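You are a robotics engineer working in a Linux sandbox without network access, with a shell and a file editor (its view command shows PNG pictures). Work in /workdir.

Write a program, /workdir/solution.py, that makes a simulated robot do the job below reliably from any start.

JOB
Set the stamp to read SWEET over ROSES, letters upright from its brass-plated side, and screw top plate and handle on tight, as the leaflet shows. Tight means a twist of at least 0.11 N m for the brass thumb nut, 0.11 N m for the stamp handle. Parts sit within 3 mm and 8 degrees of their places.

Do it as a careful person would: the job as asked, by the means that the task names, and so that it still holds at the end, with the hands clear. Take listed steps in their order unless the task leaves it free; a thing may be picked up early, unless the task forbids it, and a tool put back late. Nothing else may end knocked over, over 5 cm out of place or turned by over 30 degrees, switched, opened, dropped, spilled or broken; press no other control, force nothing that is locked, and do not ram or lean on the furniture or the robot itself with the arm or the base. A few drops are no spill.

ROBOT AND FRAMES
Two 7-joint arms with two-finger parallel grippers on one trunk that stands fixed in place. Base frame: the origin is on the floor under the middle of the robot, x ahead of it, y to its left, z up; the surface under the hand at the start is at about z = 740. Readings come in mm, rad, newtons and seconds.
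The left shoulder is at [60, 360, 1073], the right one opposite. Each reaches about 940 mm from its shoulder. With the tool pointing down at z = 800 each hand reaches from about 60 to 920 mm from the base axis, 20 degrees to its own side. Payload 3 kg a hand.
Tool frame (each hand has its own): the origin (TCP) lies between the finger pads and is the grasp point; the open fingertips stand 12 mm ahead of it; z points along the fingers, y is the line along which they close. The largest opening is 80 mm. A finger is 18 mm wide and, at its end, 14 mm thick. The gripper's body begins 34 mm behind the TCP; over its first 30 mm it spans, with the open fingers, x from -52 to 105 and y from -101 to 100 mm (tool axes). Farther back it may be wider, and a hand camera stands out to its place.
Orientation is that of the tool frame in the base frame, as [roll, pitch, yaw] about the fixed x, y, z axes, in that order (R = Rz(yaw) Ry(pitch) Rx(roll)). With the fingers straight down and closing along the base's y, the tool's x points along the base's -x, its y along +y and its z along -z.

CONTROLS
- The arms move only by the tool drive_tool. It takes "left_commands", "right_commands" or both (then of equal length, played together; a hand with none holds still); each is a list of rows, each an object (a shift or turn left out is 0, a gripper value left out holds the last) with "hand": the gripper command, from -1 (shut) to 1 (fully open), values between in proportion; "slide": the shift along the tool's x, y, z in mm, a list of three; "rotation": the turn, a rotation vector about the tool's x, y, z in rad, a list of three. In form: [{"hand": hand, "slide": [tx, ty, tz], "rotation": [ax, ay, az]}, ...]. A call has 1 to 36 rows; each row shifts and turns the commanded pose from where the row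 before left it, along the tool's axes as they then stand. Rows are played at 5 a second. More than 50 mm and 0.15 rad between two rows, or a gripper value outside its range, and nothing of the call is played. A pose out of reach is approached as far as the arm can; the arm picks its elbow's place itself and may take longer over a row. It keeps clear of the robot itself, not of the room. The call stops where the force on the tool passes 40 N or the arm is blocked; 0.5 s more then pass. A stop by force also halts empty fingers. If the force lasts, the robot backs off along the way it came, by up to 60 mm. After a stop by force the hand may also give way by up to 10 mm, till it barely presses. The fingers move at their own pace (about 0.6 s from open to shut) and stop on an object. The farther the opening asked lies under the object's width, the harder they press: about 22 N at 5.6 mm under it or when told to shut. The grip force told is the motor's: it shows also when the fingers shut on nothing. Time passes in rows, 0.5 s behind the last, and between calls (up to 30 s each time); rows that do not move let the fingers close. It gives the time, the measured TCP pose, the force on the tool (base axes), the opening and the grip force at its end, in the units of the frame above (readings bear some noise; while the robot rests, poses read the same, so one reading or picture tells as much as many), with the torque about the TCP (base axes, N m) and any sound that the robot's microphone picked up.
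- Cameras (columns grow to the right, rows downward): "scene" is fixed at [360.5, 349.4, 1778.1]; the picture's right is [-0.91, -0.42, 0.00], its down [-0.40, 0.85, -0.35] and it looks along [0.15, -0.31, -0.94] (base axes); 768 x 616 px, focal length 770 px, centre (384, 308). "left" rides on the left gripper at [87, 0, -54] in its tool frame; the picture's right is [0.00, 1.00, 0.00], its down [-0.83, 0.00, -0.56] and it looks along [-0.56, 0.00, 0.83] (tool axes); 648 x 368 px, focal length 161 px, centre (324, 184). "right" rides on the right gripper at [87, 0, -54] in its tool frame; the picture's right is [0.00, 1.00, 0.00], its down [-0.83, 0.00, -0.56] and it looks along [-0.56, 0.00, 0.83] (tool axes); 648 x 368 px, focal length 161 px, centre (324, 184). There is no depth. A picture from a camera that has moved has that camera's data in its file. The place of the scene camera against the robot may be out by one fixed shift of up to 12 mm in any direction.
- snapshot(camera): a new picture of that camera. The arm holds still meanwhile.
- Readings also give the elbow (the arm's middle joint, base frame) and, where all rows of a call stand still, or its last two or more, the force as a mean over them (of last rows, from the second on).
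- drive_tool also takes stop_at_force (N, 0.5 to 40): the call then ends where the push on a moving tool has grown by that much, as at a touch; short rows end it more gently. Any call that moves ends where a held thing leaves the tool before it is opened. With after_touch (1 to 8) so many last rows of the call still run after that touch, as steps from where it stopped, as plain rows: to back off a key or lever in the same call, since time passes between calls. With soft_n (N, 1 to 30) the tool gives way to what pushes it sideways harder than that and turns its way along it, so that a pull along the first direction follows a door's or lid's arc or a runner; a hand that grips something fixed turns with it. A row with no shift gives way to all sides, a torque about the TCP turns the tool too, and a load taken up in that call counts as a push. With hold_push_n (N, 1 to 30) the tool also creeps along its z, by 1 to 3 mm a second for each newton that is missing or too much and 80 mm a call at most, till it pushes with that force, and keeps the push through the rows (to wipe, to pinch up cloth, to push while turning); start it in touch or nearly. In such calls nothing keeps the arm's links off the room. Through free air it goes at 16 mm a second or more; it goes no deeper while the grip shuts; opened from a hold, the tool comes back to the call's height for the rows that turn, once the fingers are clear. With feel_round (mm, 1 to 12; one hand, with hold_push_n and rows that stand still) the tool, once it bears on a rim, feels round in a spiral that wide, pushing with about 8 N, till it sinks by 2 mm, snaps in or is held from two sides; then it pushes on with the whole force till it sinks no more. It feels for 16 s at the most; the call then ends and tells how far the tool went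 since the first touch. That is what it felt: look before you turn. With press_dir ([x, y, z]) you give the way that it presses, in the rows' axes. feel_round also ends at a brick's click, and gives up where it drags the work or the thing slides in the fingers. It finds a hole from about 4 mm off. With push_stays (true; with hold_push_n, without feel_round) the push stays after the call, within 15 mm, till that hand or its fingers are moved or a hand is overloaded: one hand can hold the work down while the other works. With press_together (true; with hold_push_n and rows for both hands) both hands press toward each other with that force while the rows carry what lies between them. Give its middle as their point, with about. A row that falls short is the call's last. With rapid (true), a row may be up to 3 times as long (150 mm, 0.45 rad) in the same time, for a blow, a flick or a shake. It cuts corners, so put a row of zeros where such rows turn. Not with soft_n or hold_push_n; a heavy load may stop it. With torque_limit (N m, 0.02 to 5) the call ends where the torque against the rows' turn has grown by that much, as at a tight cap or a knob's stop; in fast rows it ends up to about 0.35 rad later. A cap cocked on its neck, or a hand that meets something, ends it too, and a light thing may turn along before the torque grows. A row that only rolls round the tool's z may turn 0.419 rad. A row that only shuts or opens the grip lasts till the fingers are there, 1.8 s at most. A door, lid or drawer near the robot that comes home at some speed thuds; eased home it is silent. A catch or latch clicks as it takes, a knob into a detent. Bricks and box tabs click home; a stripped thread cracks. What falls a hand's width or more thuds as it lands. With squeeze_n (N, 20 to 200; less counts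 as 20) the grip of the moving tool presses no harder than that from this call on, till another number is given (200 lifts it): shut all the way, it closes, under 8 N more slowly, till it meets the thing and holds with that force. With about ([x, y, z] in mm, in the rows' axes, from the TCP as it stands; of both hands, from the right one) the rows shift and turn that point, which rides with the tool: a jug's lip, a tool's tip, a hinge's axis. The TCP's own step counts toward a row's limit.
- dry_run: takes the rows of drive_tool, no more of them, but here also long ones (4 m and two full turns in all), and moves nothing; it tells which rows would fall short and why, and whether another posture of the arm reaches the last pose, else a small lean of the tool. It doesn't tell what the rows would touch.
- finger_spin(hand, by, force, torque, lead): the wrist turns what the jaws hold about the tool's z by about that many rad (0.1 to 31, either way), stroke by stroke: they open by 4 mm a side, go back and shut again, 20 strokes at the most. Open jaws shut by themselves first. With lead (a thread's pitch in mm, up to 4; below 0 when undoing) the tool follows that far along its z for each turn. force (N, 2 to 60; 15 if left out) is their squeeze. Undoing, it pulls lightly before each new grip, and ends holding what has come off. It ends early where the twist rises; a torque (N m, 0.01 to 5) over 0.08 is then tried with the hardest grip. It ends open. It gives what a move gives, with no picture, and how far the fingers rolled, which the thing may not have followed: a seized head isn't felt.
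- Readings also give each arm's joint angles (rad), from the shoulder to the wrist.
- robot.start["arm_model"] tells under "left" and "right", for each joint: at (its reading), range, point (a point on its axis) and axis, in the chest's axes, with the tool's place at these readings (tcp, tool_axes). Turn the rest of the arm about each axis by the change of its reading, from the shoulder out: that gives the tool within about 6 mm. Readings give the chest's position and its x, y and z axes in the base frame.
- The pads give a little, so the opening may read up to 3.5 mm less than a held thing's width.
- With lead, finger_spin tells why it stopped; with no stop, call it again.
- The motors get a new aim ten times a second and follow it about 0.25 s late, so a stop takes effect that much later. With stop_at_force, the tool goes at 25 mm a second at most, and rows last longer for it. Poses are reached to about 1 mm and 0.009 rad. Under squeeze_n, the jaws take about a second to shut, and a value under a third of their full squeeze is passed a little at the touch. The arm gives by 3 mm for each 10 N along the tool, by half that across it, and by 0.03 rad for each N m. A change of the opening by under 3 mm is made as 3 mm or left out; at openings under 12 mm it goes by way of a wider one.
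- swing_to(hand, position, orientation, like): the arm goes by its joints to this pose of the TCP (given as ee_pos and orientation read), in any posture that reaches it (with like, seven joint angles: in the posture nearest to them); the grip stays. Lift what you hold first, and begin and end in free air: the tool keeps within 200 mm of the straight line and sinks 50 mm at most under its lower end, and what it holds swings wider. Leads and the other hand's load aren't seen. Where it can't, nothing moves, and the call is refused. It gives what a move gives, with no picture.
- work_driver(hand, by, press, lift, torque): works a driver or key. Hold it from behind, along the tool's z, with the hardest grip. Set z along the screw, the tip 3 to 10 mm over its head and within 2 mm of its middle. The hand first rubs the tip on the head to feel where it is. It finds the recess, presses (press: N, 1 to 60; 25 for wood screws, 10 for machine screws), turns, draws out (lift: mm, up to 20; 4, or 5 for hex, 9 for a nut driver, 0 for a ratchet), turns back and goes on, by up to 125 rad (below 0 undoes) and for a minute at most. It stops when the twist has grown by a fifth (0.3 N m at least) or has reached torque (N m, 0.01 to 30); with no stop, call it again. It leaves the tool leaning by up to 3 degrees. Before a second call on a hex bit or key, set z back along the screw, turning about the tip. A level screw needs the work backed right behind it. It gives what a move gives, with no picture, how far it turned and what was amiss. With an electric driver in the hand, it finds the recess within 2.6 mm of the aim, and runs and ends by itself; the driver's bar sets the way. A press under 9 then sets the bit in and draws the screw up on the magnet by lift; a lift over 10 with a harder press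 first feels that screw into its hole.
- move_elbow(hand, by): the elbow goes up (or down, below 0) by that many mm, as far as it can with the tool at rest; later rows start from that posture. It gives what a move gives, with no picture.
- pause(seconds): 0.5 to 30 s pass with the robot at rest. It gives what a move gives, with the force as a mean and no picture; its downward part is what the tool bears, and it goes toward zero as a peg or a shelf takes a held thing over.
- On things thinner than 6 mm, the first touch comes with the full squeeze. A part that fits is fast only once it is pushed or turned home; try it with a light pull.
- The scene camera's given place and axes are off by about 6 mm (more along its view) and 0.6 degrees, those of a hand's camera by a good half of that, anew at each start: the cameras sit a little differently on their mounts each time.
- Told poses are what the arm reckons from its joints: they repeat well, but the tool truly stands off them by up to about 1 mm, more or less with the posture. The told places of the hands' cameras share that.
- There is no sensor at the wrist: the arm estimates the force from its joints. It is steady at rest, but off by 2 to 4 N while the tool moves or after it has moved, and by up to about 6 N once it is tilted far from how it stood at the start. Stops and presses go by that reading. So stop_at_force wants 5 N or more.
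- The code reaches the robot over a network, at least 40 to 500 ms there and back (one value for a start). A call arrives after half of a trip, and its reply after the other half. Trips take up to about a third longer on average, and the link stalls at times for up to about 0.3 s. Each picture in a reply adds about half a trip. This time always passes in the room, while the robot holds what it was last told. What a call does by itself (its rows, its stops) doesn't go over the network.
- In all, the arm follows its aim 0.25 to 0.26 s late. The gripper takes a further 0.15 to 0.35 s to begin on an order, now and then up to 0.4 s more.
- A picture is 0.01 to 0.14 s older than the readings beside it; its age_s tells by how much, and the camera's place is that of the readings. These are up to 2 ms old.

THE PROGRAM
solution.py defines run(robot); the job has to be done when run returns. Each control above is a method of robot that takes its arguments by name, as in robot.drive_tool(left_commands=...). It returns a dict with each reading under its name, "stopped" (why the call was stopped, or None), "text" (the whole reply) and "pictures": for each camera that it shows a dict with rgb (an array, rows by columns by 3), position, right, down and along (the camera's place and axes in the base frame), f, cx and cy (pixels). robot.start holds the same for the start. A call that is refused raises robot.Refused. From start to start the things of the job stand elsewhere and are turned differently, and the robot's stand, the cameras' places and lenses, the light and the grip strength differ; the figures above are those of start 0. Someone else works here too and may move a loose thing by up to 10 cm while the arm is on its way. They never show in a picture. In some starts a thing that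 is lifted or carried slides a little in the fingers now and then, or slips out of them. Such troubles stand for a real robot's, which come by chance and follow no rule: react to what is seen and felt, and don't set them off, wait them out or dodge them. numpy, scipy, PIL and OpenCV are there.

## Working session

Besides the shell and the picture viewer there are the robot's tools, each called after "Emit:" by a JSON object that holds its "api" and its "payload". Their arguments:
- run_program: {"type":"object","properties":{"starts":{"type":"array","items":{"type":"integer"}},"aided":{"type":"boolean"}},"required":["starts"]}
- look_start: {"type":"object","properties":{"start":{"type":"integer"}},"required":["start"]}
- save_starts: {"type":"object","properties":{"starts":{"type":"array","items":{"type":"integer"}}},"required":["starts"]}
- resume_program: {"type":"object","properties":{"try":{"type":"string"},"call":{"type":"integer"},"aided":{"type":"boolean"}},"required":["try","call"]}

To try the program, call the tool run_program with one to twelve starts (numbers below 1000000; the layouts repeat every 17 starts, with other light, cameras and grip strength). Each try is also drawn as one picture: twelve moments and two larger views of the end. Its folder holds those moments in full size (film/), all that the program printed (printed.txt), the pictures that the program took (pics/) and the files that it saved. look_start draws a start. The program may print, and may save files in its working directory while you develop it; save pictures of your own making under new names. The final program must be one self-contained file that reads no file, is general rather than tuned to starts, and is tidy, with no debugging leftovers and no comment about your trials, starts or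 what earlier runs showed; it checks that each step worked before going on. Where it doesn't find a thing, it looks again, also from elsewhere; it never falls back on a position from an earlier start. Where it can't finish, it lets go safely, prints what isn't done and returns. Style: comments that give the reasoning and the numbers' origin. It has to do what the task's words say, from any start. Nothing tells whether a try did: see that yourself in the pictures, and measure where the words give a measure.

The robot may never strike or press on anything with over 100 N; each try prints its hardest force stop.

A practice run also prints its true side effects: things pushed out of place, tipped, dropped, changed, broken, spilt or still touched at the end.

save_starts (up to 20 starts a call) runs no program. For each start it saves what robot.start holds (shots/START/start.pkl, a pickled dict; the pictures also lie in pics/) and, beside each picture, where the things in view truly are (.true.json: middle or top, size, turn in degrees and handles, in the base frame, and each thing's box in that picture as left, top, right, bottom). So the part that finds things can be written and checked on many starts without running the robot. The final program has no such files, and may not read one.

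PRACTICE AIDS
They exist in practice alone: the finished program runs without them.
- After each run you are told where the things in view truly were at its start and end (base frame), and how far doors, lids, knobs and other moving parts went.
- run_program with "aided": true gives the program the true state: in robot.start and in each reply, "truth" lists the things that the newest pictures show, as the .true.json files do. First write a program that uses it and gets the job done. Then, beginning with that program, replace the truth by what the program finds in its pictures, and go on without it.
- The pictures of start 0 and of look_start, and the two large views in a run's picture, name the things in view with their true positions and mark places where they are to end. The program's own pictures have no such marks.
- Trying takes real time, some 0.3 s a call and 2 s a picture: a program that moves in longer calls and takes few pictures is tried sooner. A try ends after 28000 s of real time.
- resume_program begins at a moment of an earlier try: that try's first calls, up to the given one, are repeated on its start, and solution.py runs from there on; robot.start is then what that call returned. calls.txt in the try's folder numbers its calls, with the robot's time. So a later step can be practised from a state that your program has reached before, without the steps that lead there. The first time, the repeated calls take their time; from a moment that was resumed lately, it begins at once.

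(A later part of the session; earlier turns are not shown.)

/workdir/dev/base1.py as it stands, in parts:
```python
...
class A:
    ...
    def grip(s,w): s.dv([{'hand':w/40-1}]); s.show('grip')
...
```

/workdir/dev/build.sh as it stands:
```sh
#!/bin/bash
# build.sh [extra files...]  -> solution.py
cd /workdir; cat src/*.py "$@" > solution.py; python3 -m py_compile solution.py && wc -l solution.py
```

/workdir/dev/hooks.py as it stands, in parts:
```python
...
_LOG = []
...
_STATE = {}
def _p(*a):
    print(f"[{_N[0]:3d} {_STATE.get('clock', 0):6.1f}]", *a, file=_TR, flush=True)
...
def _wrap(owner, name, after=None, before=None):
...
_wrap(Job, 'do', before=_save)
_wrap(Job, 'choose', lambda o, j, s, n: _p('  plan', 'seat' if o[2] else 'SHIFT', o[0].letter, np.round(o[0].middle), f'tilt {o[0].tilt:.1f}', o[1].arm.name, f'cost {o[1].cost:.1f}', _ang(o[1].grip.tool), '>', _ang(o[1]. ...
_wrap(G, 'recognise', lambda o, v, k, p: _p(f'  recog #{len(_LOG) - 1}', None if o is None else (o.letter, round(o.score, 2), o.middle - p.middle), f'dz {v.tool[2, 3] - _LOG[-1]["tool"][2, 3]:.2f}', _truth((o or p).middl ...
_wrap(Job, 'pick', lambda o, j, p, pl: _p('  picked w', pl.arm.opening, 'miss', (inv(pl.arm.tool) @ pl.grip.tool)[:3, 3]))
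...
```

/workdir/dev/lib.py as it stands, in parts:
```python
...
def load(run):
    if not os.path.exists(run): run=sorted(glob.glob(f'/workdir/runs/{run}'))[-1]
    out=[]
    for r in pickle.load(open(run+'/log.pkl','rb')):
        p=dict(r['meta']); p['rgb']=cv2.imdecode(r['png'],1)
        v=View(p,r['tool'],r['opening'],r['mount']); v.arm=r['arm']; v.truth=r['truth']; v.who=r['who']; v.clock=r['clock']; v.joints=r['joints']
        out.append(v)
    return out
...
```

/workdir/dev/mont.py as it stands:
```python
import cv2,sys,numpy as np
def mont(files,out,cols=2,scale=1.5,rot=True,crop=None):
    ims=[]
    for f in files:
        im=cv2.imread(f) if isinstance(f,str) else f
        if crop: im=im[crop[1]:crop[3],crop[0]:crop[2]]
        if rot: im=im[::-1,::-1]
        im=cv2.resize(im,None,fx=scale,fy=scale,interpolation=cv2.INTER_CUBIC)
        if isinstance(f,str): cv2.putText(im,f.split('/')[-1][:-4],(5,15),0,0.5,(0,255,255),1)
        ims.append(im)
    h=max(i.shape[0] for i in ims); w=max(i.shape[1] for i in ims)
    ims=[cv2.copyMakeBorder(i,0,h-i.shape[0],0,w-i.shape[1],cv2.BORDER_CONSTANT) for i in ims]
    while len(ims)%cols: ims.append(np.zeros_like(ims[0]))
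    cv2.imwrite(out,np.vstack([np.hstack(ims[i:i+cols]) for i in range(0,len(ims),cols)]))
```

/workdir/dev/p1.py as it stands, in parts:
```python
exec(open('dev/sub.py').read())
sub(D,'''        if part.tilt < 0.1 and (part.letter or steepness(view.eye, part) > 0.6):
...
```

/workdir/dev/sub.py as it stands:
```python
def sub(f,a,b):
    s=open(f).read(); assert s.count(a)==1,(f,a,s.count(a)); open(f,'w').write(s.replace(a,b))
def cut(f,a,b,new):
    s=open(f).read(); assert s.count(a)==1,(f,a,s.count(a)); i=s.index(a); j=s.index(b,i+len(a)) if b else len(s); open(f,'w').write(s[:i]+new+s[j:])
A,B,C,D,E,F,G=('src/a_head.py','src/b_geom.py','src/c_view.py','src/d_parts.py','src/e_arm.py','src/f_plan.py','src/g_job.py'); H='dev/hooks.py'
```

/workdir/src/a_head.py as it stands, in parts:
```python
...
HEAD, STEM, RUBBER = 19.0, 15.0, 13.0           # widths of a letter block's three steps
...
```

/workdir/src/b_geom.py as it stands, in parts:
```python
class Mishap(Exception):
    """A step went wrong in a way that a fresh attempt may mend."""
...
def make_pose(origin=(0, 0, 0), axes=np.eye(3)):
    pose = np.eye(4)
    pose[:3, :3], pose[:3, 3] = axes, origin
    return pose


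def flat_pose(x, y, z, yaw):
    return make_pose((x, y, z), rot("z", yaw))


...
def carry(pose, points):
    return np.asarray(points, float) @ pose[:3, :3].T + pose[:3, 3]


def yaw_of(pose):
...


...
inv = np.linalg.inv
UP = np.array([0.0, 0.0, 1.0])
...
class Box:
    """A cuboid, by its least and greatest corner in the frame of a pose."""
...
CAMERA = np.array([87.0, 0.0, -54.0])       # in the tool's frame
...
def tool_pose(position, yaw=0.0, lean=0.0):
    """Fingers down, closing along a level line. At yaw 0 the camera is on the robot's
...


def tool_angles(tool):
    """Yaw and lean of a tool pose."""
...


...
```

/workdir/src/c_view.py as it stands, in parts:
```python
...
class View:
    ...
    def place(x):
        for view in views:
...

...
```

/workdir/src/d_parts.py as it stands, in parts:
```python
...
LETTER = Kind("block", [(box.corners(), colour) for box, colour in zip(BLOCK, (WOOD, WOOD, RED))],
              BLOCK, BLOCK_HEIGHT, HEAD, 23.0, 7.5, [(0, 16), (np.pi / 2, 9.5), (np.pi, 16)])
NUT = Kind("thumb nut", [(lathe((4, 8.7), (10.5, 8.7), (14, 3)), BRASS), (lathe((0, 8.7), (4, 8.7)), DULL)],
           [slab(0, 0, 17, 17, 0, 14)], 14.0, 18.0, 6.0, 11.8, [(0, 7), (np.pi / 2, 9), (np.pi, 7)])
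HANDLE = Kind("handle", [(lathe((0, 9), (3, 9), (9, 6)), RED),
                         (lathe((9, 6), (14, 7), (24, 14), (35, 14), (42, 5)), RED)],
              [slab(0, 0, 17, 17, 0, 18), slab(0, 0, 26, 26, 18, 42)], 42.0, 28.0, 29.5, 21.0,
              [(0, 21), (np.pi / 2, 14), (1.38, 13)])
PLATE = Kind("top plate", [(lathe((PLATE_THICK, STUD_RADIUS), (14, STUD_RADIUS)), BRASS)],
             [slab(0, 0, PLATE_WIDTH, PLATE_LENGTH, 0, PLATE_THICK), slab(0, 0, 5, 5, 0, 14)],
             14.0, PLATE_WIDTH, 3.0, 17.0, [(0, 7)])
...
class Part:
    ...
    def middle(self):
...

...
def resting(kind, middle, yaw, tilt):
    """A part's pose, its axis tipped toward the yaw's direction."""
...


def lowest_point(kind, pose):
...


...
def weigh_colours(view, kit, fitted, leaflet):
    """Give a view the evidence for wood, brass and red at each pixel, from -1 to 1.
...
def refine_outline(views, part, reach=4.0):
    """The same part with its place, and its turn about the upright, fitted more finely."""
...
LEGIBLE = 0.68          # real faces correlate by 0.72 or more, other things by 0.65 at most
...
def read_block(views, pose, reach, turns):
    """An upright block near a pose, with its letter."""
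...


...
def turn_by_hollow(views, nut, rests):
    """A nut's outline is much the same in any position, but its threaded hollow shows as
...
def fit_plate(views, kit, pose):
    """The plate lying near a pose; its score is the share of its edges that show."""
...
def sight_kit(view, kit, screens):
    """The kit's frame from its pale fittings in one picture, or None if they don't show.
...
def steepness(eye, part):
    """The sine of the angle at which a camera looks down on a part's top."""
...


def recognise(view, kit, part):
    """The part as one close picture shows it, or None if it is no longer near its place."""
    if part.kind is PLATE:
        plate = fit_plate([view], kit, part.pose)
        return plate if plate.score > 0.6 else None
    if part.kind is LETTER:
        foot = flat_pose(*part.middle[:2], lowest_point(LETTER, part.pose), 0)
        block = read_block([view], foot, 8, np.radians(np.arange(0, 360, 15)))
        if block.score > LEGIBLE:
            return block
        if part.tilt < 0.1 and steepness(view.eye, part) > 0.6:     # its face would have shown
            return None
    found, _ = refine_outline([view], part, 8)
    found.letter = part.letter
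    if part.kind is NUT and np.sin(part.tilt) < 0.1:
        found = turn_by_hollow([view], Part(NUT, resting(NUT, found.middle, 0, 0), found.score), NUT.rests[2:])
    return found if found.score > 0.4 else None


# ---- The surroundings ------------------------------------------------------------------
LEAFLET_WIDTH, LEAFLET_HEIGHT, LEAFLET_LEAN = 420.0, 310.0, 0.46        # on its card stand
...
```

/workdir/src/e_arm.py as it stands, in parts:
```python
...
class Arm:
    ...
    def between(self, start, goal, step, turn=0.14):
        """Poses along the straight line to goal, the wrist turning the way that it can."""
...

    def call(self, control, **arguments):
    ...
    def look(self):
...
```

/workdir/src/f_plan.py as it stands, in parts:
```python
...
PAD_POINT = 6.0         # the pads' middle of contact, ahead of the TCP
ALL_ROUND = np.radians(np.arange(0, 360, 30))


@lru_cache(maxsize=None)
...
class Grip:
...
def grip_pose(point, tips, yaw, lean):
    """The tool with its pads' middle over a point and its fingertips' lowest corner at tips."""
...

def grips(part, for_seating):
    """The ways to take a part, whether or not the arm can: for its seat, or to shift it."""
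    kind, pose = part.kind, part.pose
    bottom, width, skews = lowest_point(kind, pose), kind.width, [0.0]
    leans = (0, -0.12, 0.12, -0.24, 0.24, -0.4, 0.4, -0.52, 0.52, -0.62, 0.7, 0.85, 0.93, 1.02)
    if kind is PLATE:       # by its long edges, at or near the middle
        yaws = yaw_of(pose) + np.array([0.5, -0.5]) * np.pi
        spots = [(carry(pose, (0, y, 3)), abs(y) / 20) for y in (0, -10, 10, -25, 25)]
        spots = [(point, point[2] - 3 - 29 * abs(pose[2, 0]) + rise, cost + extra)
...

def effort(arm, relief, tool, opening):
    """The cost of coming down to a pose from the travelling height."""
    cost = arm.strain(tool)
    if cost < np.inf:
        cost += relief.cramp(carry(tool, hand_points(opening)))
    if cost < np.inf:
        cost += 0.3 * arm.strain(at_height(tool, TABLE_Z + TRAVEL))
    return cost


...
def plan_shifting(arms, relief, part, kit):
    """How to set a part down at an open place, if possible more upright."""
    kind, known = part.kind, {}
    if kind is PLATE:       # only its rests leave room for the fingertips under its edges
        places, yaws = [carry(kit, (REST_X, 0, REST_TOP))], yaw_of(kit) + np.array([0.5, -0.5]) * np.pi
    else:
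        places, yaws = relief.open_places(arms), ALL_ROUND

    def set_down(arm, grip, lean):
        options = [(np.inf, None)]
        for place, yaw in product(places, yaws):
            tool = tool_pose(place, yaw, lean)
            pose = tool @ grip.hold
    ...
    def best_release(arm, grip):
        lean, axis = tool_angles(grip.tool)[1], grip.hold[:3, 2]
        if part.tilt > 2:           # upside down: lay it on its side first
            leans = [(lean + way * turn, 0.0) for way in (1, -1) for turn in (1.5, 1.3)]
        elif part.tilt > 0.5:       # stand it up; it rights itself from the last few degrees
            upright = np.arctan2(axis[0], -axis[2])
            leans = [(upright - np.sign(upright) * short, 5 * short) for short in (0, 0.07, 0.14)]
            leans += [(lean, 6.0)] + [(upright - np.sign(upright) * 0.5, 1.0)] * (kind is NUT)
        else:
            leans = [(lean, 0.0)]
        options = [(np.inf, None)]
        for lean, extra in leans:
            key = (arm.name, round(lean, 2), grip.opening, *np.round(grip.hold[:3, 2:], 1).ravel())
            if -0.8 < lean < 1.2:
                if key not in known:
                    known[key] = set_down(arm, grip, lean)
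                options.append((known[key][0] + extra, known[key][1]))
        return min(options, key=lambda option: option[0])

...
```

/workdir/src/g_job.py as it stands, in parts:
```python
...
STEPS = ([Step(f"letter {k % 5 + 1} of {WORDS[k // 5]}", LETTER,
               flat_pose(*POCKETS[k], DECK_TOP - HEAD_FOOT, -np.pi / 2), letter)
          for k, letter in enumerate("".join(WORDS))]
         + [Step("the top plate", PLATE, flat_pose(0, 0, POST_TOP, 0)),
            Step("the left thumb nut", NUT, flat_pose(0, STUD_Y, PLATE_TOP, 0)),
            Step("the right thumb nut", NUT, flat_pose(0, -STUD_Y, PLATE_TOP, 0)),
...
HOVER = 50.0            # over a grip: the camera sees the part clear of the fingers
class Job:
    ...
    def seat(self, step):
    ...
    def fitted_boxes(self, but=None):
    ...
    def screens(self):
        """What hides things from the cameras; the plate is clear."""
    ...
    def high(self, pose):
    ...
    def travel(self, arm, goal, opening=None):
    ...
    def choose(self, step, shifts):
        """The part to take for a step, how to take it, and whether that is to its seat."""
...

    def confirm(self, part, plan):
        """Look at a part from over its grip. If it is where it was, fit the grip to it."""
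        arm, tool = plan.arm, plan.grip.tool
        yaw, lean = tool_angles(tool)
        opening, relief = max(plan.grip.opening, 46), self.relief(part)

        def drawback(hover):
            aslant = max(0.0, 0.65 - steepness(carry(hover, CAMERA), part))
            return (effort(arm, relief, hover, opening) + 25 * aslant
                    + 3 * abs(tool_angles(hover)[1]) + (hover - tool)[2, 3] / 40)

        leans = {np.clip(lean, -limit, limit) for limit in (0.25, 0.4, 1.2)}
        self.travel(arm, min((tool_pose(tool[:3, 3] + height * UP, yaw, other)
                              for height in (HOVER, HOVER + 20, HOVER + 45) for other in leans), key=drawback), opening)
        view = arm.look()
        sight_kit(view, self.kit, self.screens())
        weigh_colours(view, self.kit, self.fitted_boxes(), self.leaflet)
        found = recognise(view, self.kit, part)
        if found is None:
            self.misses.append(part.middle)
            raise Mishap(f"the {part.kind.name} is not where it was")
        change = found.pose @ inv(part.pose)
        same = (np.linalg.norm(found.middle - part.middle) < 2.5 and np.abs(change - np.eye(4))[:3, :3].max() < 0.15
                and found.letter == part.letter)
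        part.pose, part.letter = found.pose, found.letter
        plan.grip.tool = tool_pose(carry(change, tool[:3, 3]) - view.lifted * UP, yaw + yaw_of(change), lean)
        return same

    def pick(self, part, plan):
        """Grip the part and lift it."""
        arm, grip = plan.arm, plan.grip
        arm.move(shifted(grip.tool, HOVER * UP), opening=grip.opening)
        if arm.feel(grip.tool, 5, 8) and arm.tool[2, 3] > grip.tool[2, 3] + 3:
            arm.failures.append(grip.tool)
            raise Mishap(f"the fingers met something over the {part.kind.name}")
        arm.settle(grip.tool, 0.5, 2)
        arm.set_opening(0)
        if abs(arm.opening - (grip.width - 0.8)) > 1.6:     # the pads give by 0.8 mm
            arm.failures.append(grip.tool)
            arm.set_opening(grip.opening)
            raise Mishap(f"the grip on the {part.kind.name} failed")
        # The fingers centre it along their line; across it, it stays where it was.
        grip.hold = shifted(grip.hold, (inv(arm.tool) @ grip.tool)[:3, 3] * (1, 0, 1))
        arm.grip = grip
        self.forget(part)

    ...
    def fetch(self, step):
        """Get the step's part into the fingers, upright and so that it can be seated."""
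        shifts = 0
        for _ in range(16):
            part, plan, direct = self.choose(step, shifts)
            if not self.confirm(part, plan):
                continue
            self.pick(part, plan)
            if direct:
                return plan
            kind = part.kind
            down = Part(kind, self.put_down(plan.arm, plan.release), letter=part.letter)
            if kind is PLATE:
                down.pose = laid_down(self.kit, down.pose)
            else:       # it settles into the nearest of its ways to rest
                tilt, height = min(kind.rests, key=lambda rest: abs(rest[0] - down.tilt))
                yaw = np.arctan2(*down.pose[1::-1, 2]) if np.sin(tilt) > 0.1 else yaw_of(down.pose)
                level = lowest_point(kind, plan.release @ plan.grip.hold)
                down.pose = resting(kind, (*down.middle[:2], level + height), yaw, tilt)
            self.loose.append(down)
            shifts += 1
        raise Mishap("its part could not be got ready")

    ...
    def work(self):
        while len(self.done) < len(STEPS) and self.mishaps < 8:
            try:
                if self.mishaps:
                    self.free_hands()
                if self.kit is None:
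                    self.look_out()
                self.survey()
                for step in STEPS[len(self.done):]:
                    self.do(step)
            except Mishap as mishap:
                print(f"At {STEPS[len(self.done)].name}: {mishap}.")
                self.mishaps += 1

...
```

```bash
cd /workdir; cat > /tmp/p.py <<'EOF'
exec(open('dev/sub.py').read())
cut(F,'def grips(part, for_seating):','def effort(','''def purchases(part, for_seating):
    """Where the pads can take a part, as (point, height of the tips, yaw, width, cost)."""
    kind, pose = part.kind, part.pose
    bottom = lowest_point(kind, pose)
    if kind is PLATE:       # by its long edges, at or near the middle
        for y, (rise, cost), turn in product((0, -10, 10, -25, 25), ((-3, 0), (1.5, 0.5), (3, 2)), QUARTERS[1::2]):
            point = carry(pose, (0, y, 3))
            yield point, point[2] - 3 - 29 * abs(pose[2, 0]) + rise, yaw_of(pose) + turn, kind.width, cost + abs(y) / 20
    elif np.sin(part.tilt) > 0.5:       # lying: low down, across the axis if there is room, else end to end
        rises = ((2, 0), (4.5, 0.4)) if kind is NUT else ((2, 0), (6, 0.4), (11, 1.2))
        ways = [(kind.waist + off, turn, kind.width, abs(off) / 5) for off in (0, 5, -5) for turn in QUARTERS[::2]]
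        ways += [(kind.height / 2, turn, kind.height, 1.0) for turn in QUARTERS[1::2]]
        for (along, turn, width, cost), (rise, extra) in product(ways, rises):
            point = carry(pose, UP * along)
            yield point, max(bottom + rise, point[2] - 11), np.arctan2(*pose[1::-1, 2]) + turn, width, cost + extra
    else:
        depth, width = kind.grip_depth, kind.width
        if kind is LETTER:
            depth, width = (15, STEM) if part.tilt > 2 else (depth if for_seating else 13, HEAD)
        for turn in QUARTERS if kind is LETTER else ALL_ROUND:
            yield part.middle, bottom + kind.height - depth, yaw_of(pose) + turn, width, 0.0


def grips(part, for_seating):
    """The ways to take a part, whether or not the arm can: for its seat, or to shift it."""
    kind, pose = part.kind, part.pose
    leans = (0, -0.12, 0.12, -0.24, 0.24, -0.4, 0.4, -0.52, 0.52, -0.62, 0.7, 0.85, 0.93, 1.02)
    if for_seating:         # what is screwed must be on the tool's axis
        leans = leans[:5] if kind is LETTER else (0,)
    # Shutting fingers square a standing block that is turned by up to 25 degrees.
    skews = (0, -0.2, 0.2, -0.4, 0.4) if kind is LETTER and np.sin(part.tilt) < 0.5 else (0,)
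    for (point, tips, yaw, width, cost), skew, lean in product(purchases(part, for_seating), skews, leans):
        if kind is PLATE:
            lean += np.arcsin(pose[:3, 2] @ (np.cos(yaw), np.sin(yaw), 0))
        hold = inv(grip_pose(point, tips, yaw, lean)) @ pose
        for gap, extra in ((9, 0.0), (5, 0.7)):     # on each side of the part
            yield Grip(kind, grip_pose(point, tips, yaw + skew, lean), hold, width, width + 2 * gap,
                       cost + extra + 3 * abs(skew) + (3 if for_seating else 0.5) * abs(lean))


''')
sub(F,'''ALL_ROUND = np.radians(np.arange(0, 360, 30))
''','''ALL_ROUND = np.radians(np.arange(0, 360, 30))
QUARTERS = ALL_ROUND[::3]
''')
sub(F,'yaw_of(kit) + np.array([0.5, -0.5]) * np.pi','yaw_of(kit) + QUARTERS[1::2]')
sub(F,'''        elif part.tilt > 0.5:       # stand it up;''','''        elif abs(axis[1]) > 0.7:    # held end to end, it can only be laid down again
            leans = [(lean, 6.0)]
        elif part.tilt > 0.5:       # stand it up;''')
cut(D,'def recognise(view, kit, part):','# ---- The surroundings','''def recognise(views, kit, part):
    """The part as the last of these close pictures shows it, or None if it is no longer
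    near its place. The others help to tell which way up a nut is."""
    view = views[-1]
    if part.kind is PLATE:
        plate = fit_plate([view], kit, part.pose)
        return plate if plate.score > 0.6 else None
    if part.kind is LETTER:
        foot = flat_pose(*part.middle[:2], lowest_point(LETTER, part.pose), 0)
        block = read_block([view], foot, 8, np.radians(np.arange(0, 360, 15)))
        if block.score > (LEGIBLE if part.tilt < 0.1 else 0.82):    # a lying block shows letters too
            return block
        if part.tilt < 0.1 and steepness(view.eye, part) > 0.6:     # its face would have shown
            return None
    found, _ = refine_outline([view], part, 8)
    found.letter = part.letter
    if part.kind is NUT:
        if part.tilt > 2:       # then its hollow is in full view
            found.pose = resting(NUT, found.middle, 0, 0)
        found = turn_by_hollow(views, found, NUT.rests[1 if len(views) > 1 else 2:])
    return found if found.score > 0.4 else None


''')
cut(G,'    def confirm(self, part, plan):','    def pick(self','''    def lookouts_over(self, part, plan, opening):
        """Poses from which to look at a part closely; the last is over its grip."""
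        arm, tool, relief = plan.arm, plan.grip.tool, self.relief(part)
        yaw, lean = tool_angles(tool)

        def drawback(hover):
            aslant = max(0.0, 0.65 - steepness(carry(hover, CAMERA), part))
            return (effort(arm, relief, hover, opening) + 25 * aslant
                    + 3 * abs(tool_angles(hover)[1]) + (hover - tool)[2, 3] / 40)

        poses = []
        if part.kind is NUT and self.mishaps:       # it may have fallen over: look from all sides
            around = [tool_pose(part.middle + (HOVER + 10) * UP, yaw + turn) @ make_pose((30, 0, 0))
                      for turn in QUARTERS[1:]]
            poses = [pose for pose in around if effort(arm, relief, pose, opening) < 4]
        leans = {np.clip(lean, -limit, limit) for limit in (0.25, 0.4, 1.2)}
        return poses + [min((tool_pose(tool[:3, 3] + height * UP, yaw, other)
                             for height in (HOVER, HOVER + 20, HOVER + 45) for other in leans), key=drawback)]

    def confirm(self, part, plan, slack):
        """Look at a part closely. If it is about where it was, fit the grip to it."""
        arm, tool, opening, views = plan.arm, plan.grip.tool, max(plan.grip.opening, 46), []
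        for pose in self.lookouts_over(part, plan, opening):
            self.travel(arm, pose, opening)
            views.append(arm.look())
            sight_kit(views[-1], self.kit, self.screens())
            weigh_colours(views[-1], self.kit, self.fitted_boxes(), self.leaflet)
        found = recognise(views, self.kit, part)
        if found is None:
            self.misses.append(part.middle)
            raise Mishap(f"the {part.kind.name} is not where it was")
        change, (yaw, lean) = found.pose @ inv(part.pose), tool_angles(tool)
        same = (np.linalg.norm(found.middle - part.middle) < 2.5 * slack and found.letter == part.letter
                and np.abs(change - np.eye(4))[:3, :3].max() < 0.15 * slack)
        part.pose, part.letter = found.pose, found.letter
        plan.grip.tool = tool_pose(carry(change, tool[:3, 3]) - views[-1].lifted * UP, yaw + yaw_of(change), lean)
        return same

''')
sub(G,'''        shifts = 0
        for _ in range(16):
            part, plan, direct = self.choose(step, shifts)
            if not self.confirm(part, plan):
                continue
''','''        shifts, slack = 0, 1.0
        for _ in range(24):
            part, plan, direct = self.choose(step, shifts)
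            if not self.confirm(part, plan, slack):
                slack = min(slack + 0.5, 4.0)       # looks from two sides need not agree finely
                continue
''')
sub(G,"            shifts += 1\n","            shifts, slack = shifts + 1, 1.0\n")
sub(G,'self.mishaps < 8','self.mishaps < 24')
sub(H,"""o.middle - p.middle), f'dz {v.tool[2, 3] - _LOG[-1]["tool"][2, 3]:.2f}',""","""o.middle - p.middle, round(o.tilt, 1), round(np.degrees(np.arctan2(*o.pose[1::-1, 2])))), len(v), f'dz {v[-1].lifted:.2f}',""")
sub(H,"""o[1].grip.opening))""","""o[1].grip.width, o[1].grip.opening))""")
EOF
python3 /tmp/p.py
cat > dev/x_slip.py <<'EOF'

# ---- experiment: let parts fall along their way, to exercise the recovery ----
_CH = {'block': [0.15, 3], 'top plate': [0.6, 2], 'thumb nut': [0.7, 4], 'handle': [0.6, 2]}
_pick1 = Job.pick
def _pick(j, part, plan):
    _pick1(j, part, plan)
    rng = _STATE.setdefault('rng', np.random.default_rng(int(abs(j.arms[0].mount[0]) * 1e4)))
    ch = _CH[part.kind.name]
    if ch[1] <= 0 or rng.random() > ch[0]: return
    ch[1] -= 1
    arm = plan.arm
    poses = arm.between(arm.tool, j.high(arm.tool), 25)
    poses += arm.between(poses[-1], j.high(plan.release), 25)
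    k = int(rng.integers(2, min(len(poses), 30) + 1))
    arm.grip = None
    rows, last = [], arm.tool
    for pose in (poses + [poses[-1]] * 4)[:k + 3]:
        st, last = inv(last) @ pose, pose
        rows.append({"slide": st[:3, 3].tolist(), "rotation": Rotation.from_matrix(st[:3, :3]).as_rotvec().tolist()})
    rows[k - 1]["hand"] = min((plan.grip.width + 10) / 40 - 1, 1)
    arm.call("drive_tool", **{arm.name + "_commands": rows})
    _p('!!! LET FALL', part.kind.name, 'at row', k, 'of', len(poses), arm.tool[:3, 3])
    raise Mishap("(let fall)")
Job.pick = _pick
import builtins as _b
def print(*a, **k):
    if 'file' in k or '(let fall)' not in a[0]: _b.print(*a, **k)
_p0 = _p
def _survey_truth(o, j):
    T = {}
    for r in _LOG[-34:]:
        for t in r['truth'] or []:
            if 'tilt' in t and t['name'][-5:] in ('block', 'b nut', 'andle', 'plate'): T[t['name'][-5:], tuple(np.round(np.array(t['centre']) / 4))] = t
    known = [p.middle for p in j.loose] + [Part(s.kind, j.seat(s)).middle for s in j.done]
    odd = []
    for t in T.values():
        d = [np.linalg.norm(t['centre'] - m) for m in known]; i = int(np.argmin(d)) if d else 0
        tilt = np.degrees(j.loose[i].tilt) if i < len(j.loose) else 0
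        if not d or d[i] > 4 or abs(tilt - t['tilt']) > 12: odd.append(f"{t['name'][-5:]}~{t['tilt']}{np.round(carry(inv(j.kit), t['centre'])).astype(int)} e{min(d + [999]):.0f}")
    if odd: _p('  ODD', odd)
_wrap(Job, 'survey', _survey_truth)
EOF
dev/build.sh dev/hooks.py dev/x_slip.py
export OMP_NUM_THREADS=1 OPENBLAS_NUM_THREADS=1; cat > /tmp/a.py <<'EOF'
exec(open('dev/lib.py').read())
class R: pass
st=pickle.load(open('shots/0/start.pkl','rb')); r=R(); r.start=st
J=pickle.load(open('runs/022_start61/jobs.pkl','rb')); j0=J[878]
j=Job(r); j.kit=j0['kit']; j.heaps=j0['heaps']; j.leaflet=[Box(*b) for b in j0['leaflet']]; j.done=STEPS[:j0['done']]; j.mishaps=1
j.loose=[Part({k.name: k for k in (LETTER, NUT, HANDLE, PLATE)}[n], p, 1, l) for n, p, l in j0["loose"]]
for s in STEPS[-2:]:
    t=time.time(); p,pl,d=j.choose(s,0); print(time.time()-t,p.middle,p.pose[:3,2],d,pl.arm.name,pl.cost,tool_angles(pl.grip.tool),pl.grip.width,pl.grip.tool[:3,3],tool_angles(pl.release))
    print([(q[:3,3],np.round(tool_angles(q),2)) for q in j.lookouts_over(p,pl,46)])
EOF
python3 /tmp/a.py
```

```text
2041 solution.py
7.046249628067017 [548.55 -41.89 758.  ] [-0.26 -0.97  0.  ] False left 4.277649603386424 (-1.8325957145940461, 0.85) 18.0 [546.35 -50.1  765.98] (2.6179938779914944, -0.22079632679489647)
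[(array([519.57, -34.12, 818.  ]), array([-0.26,  0.  ])), (array([577.53, -49.65, 818.  ]), array([2.88, 0.  ])), (array([546.35, -50.1 , 815.98]), array([-1.83,  0.25]))]
4.449971437454224 [407.33  70.98 753.  ] [0.17 0.97 0.19] False right 1.178647574530887 (1.4000000000000001, 0.85) 28.0 [409.51  83.65 758.29] (3.141592653589793, -0.5299999999999999)
[(array([409.51,  83.65, 808.29]), array([1.4 , 0.25]))]
```

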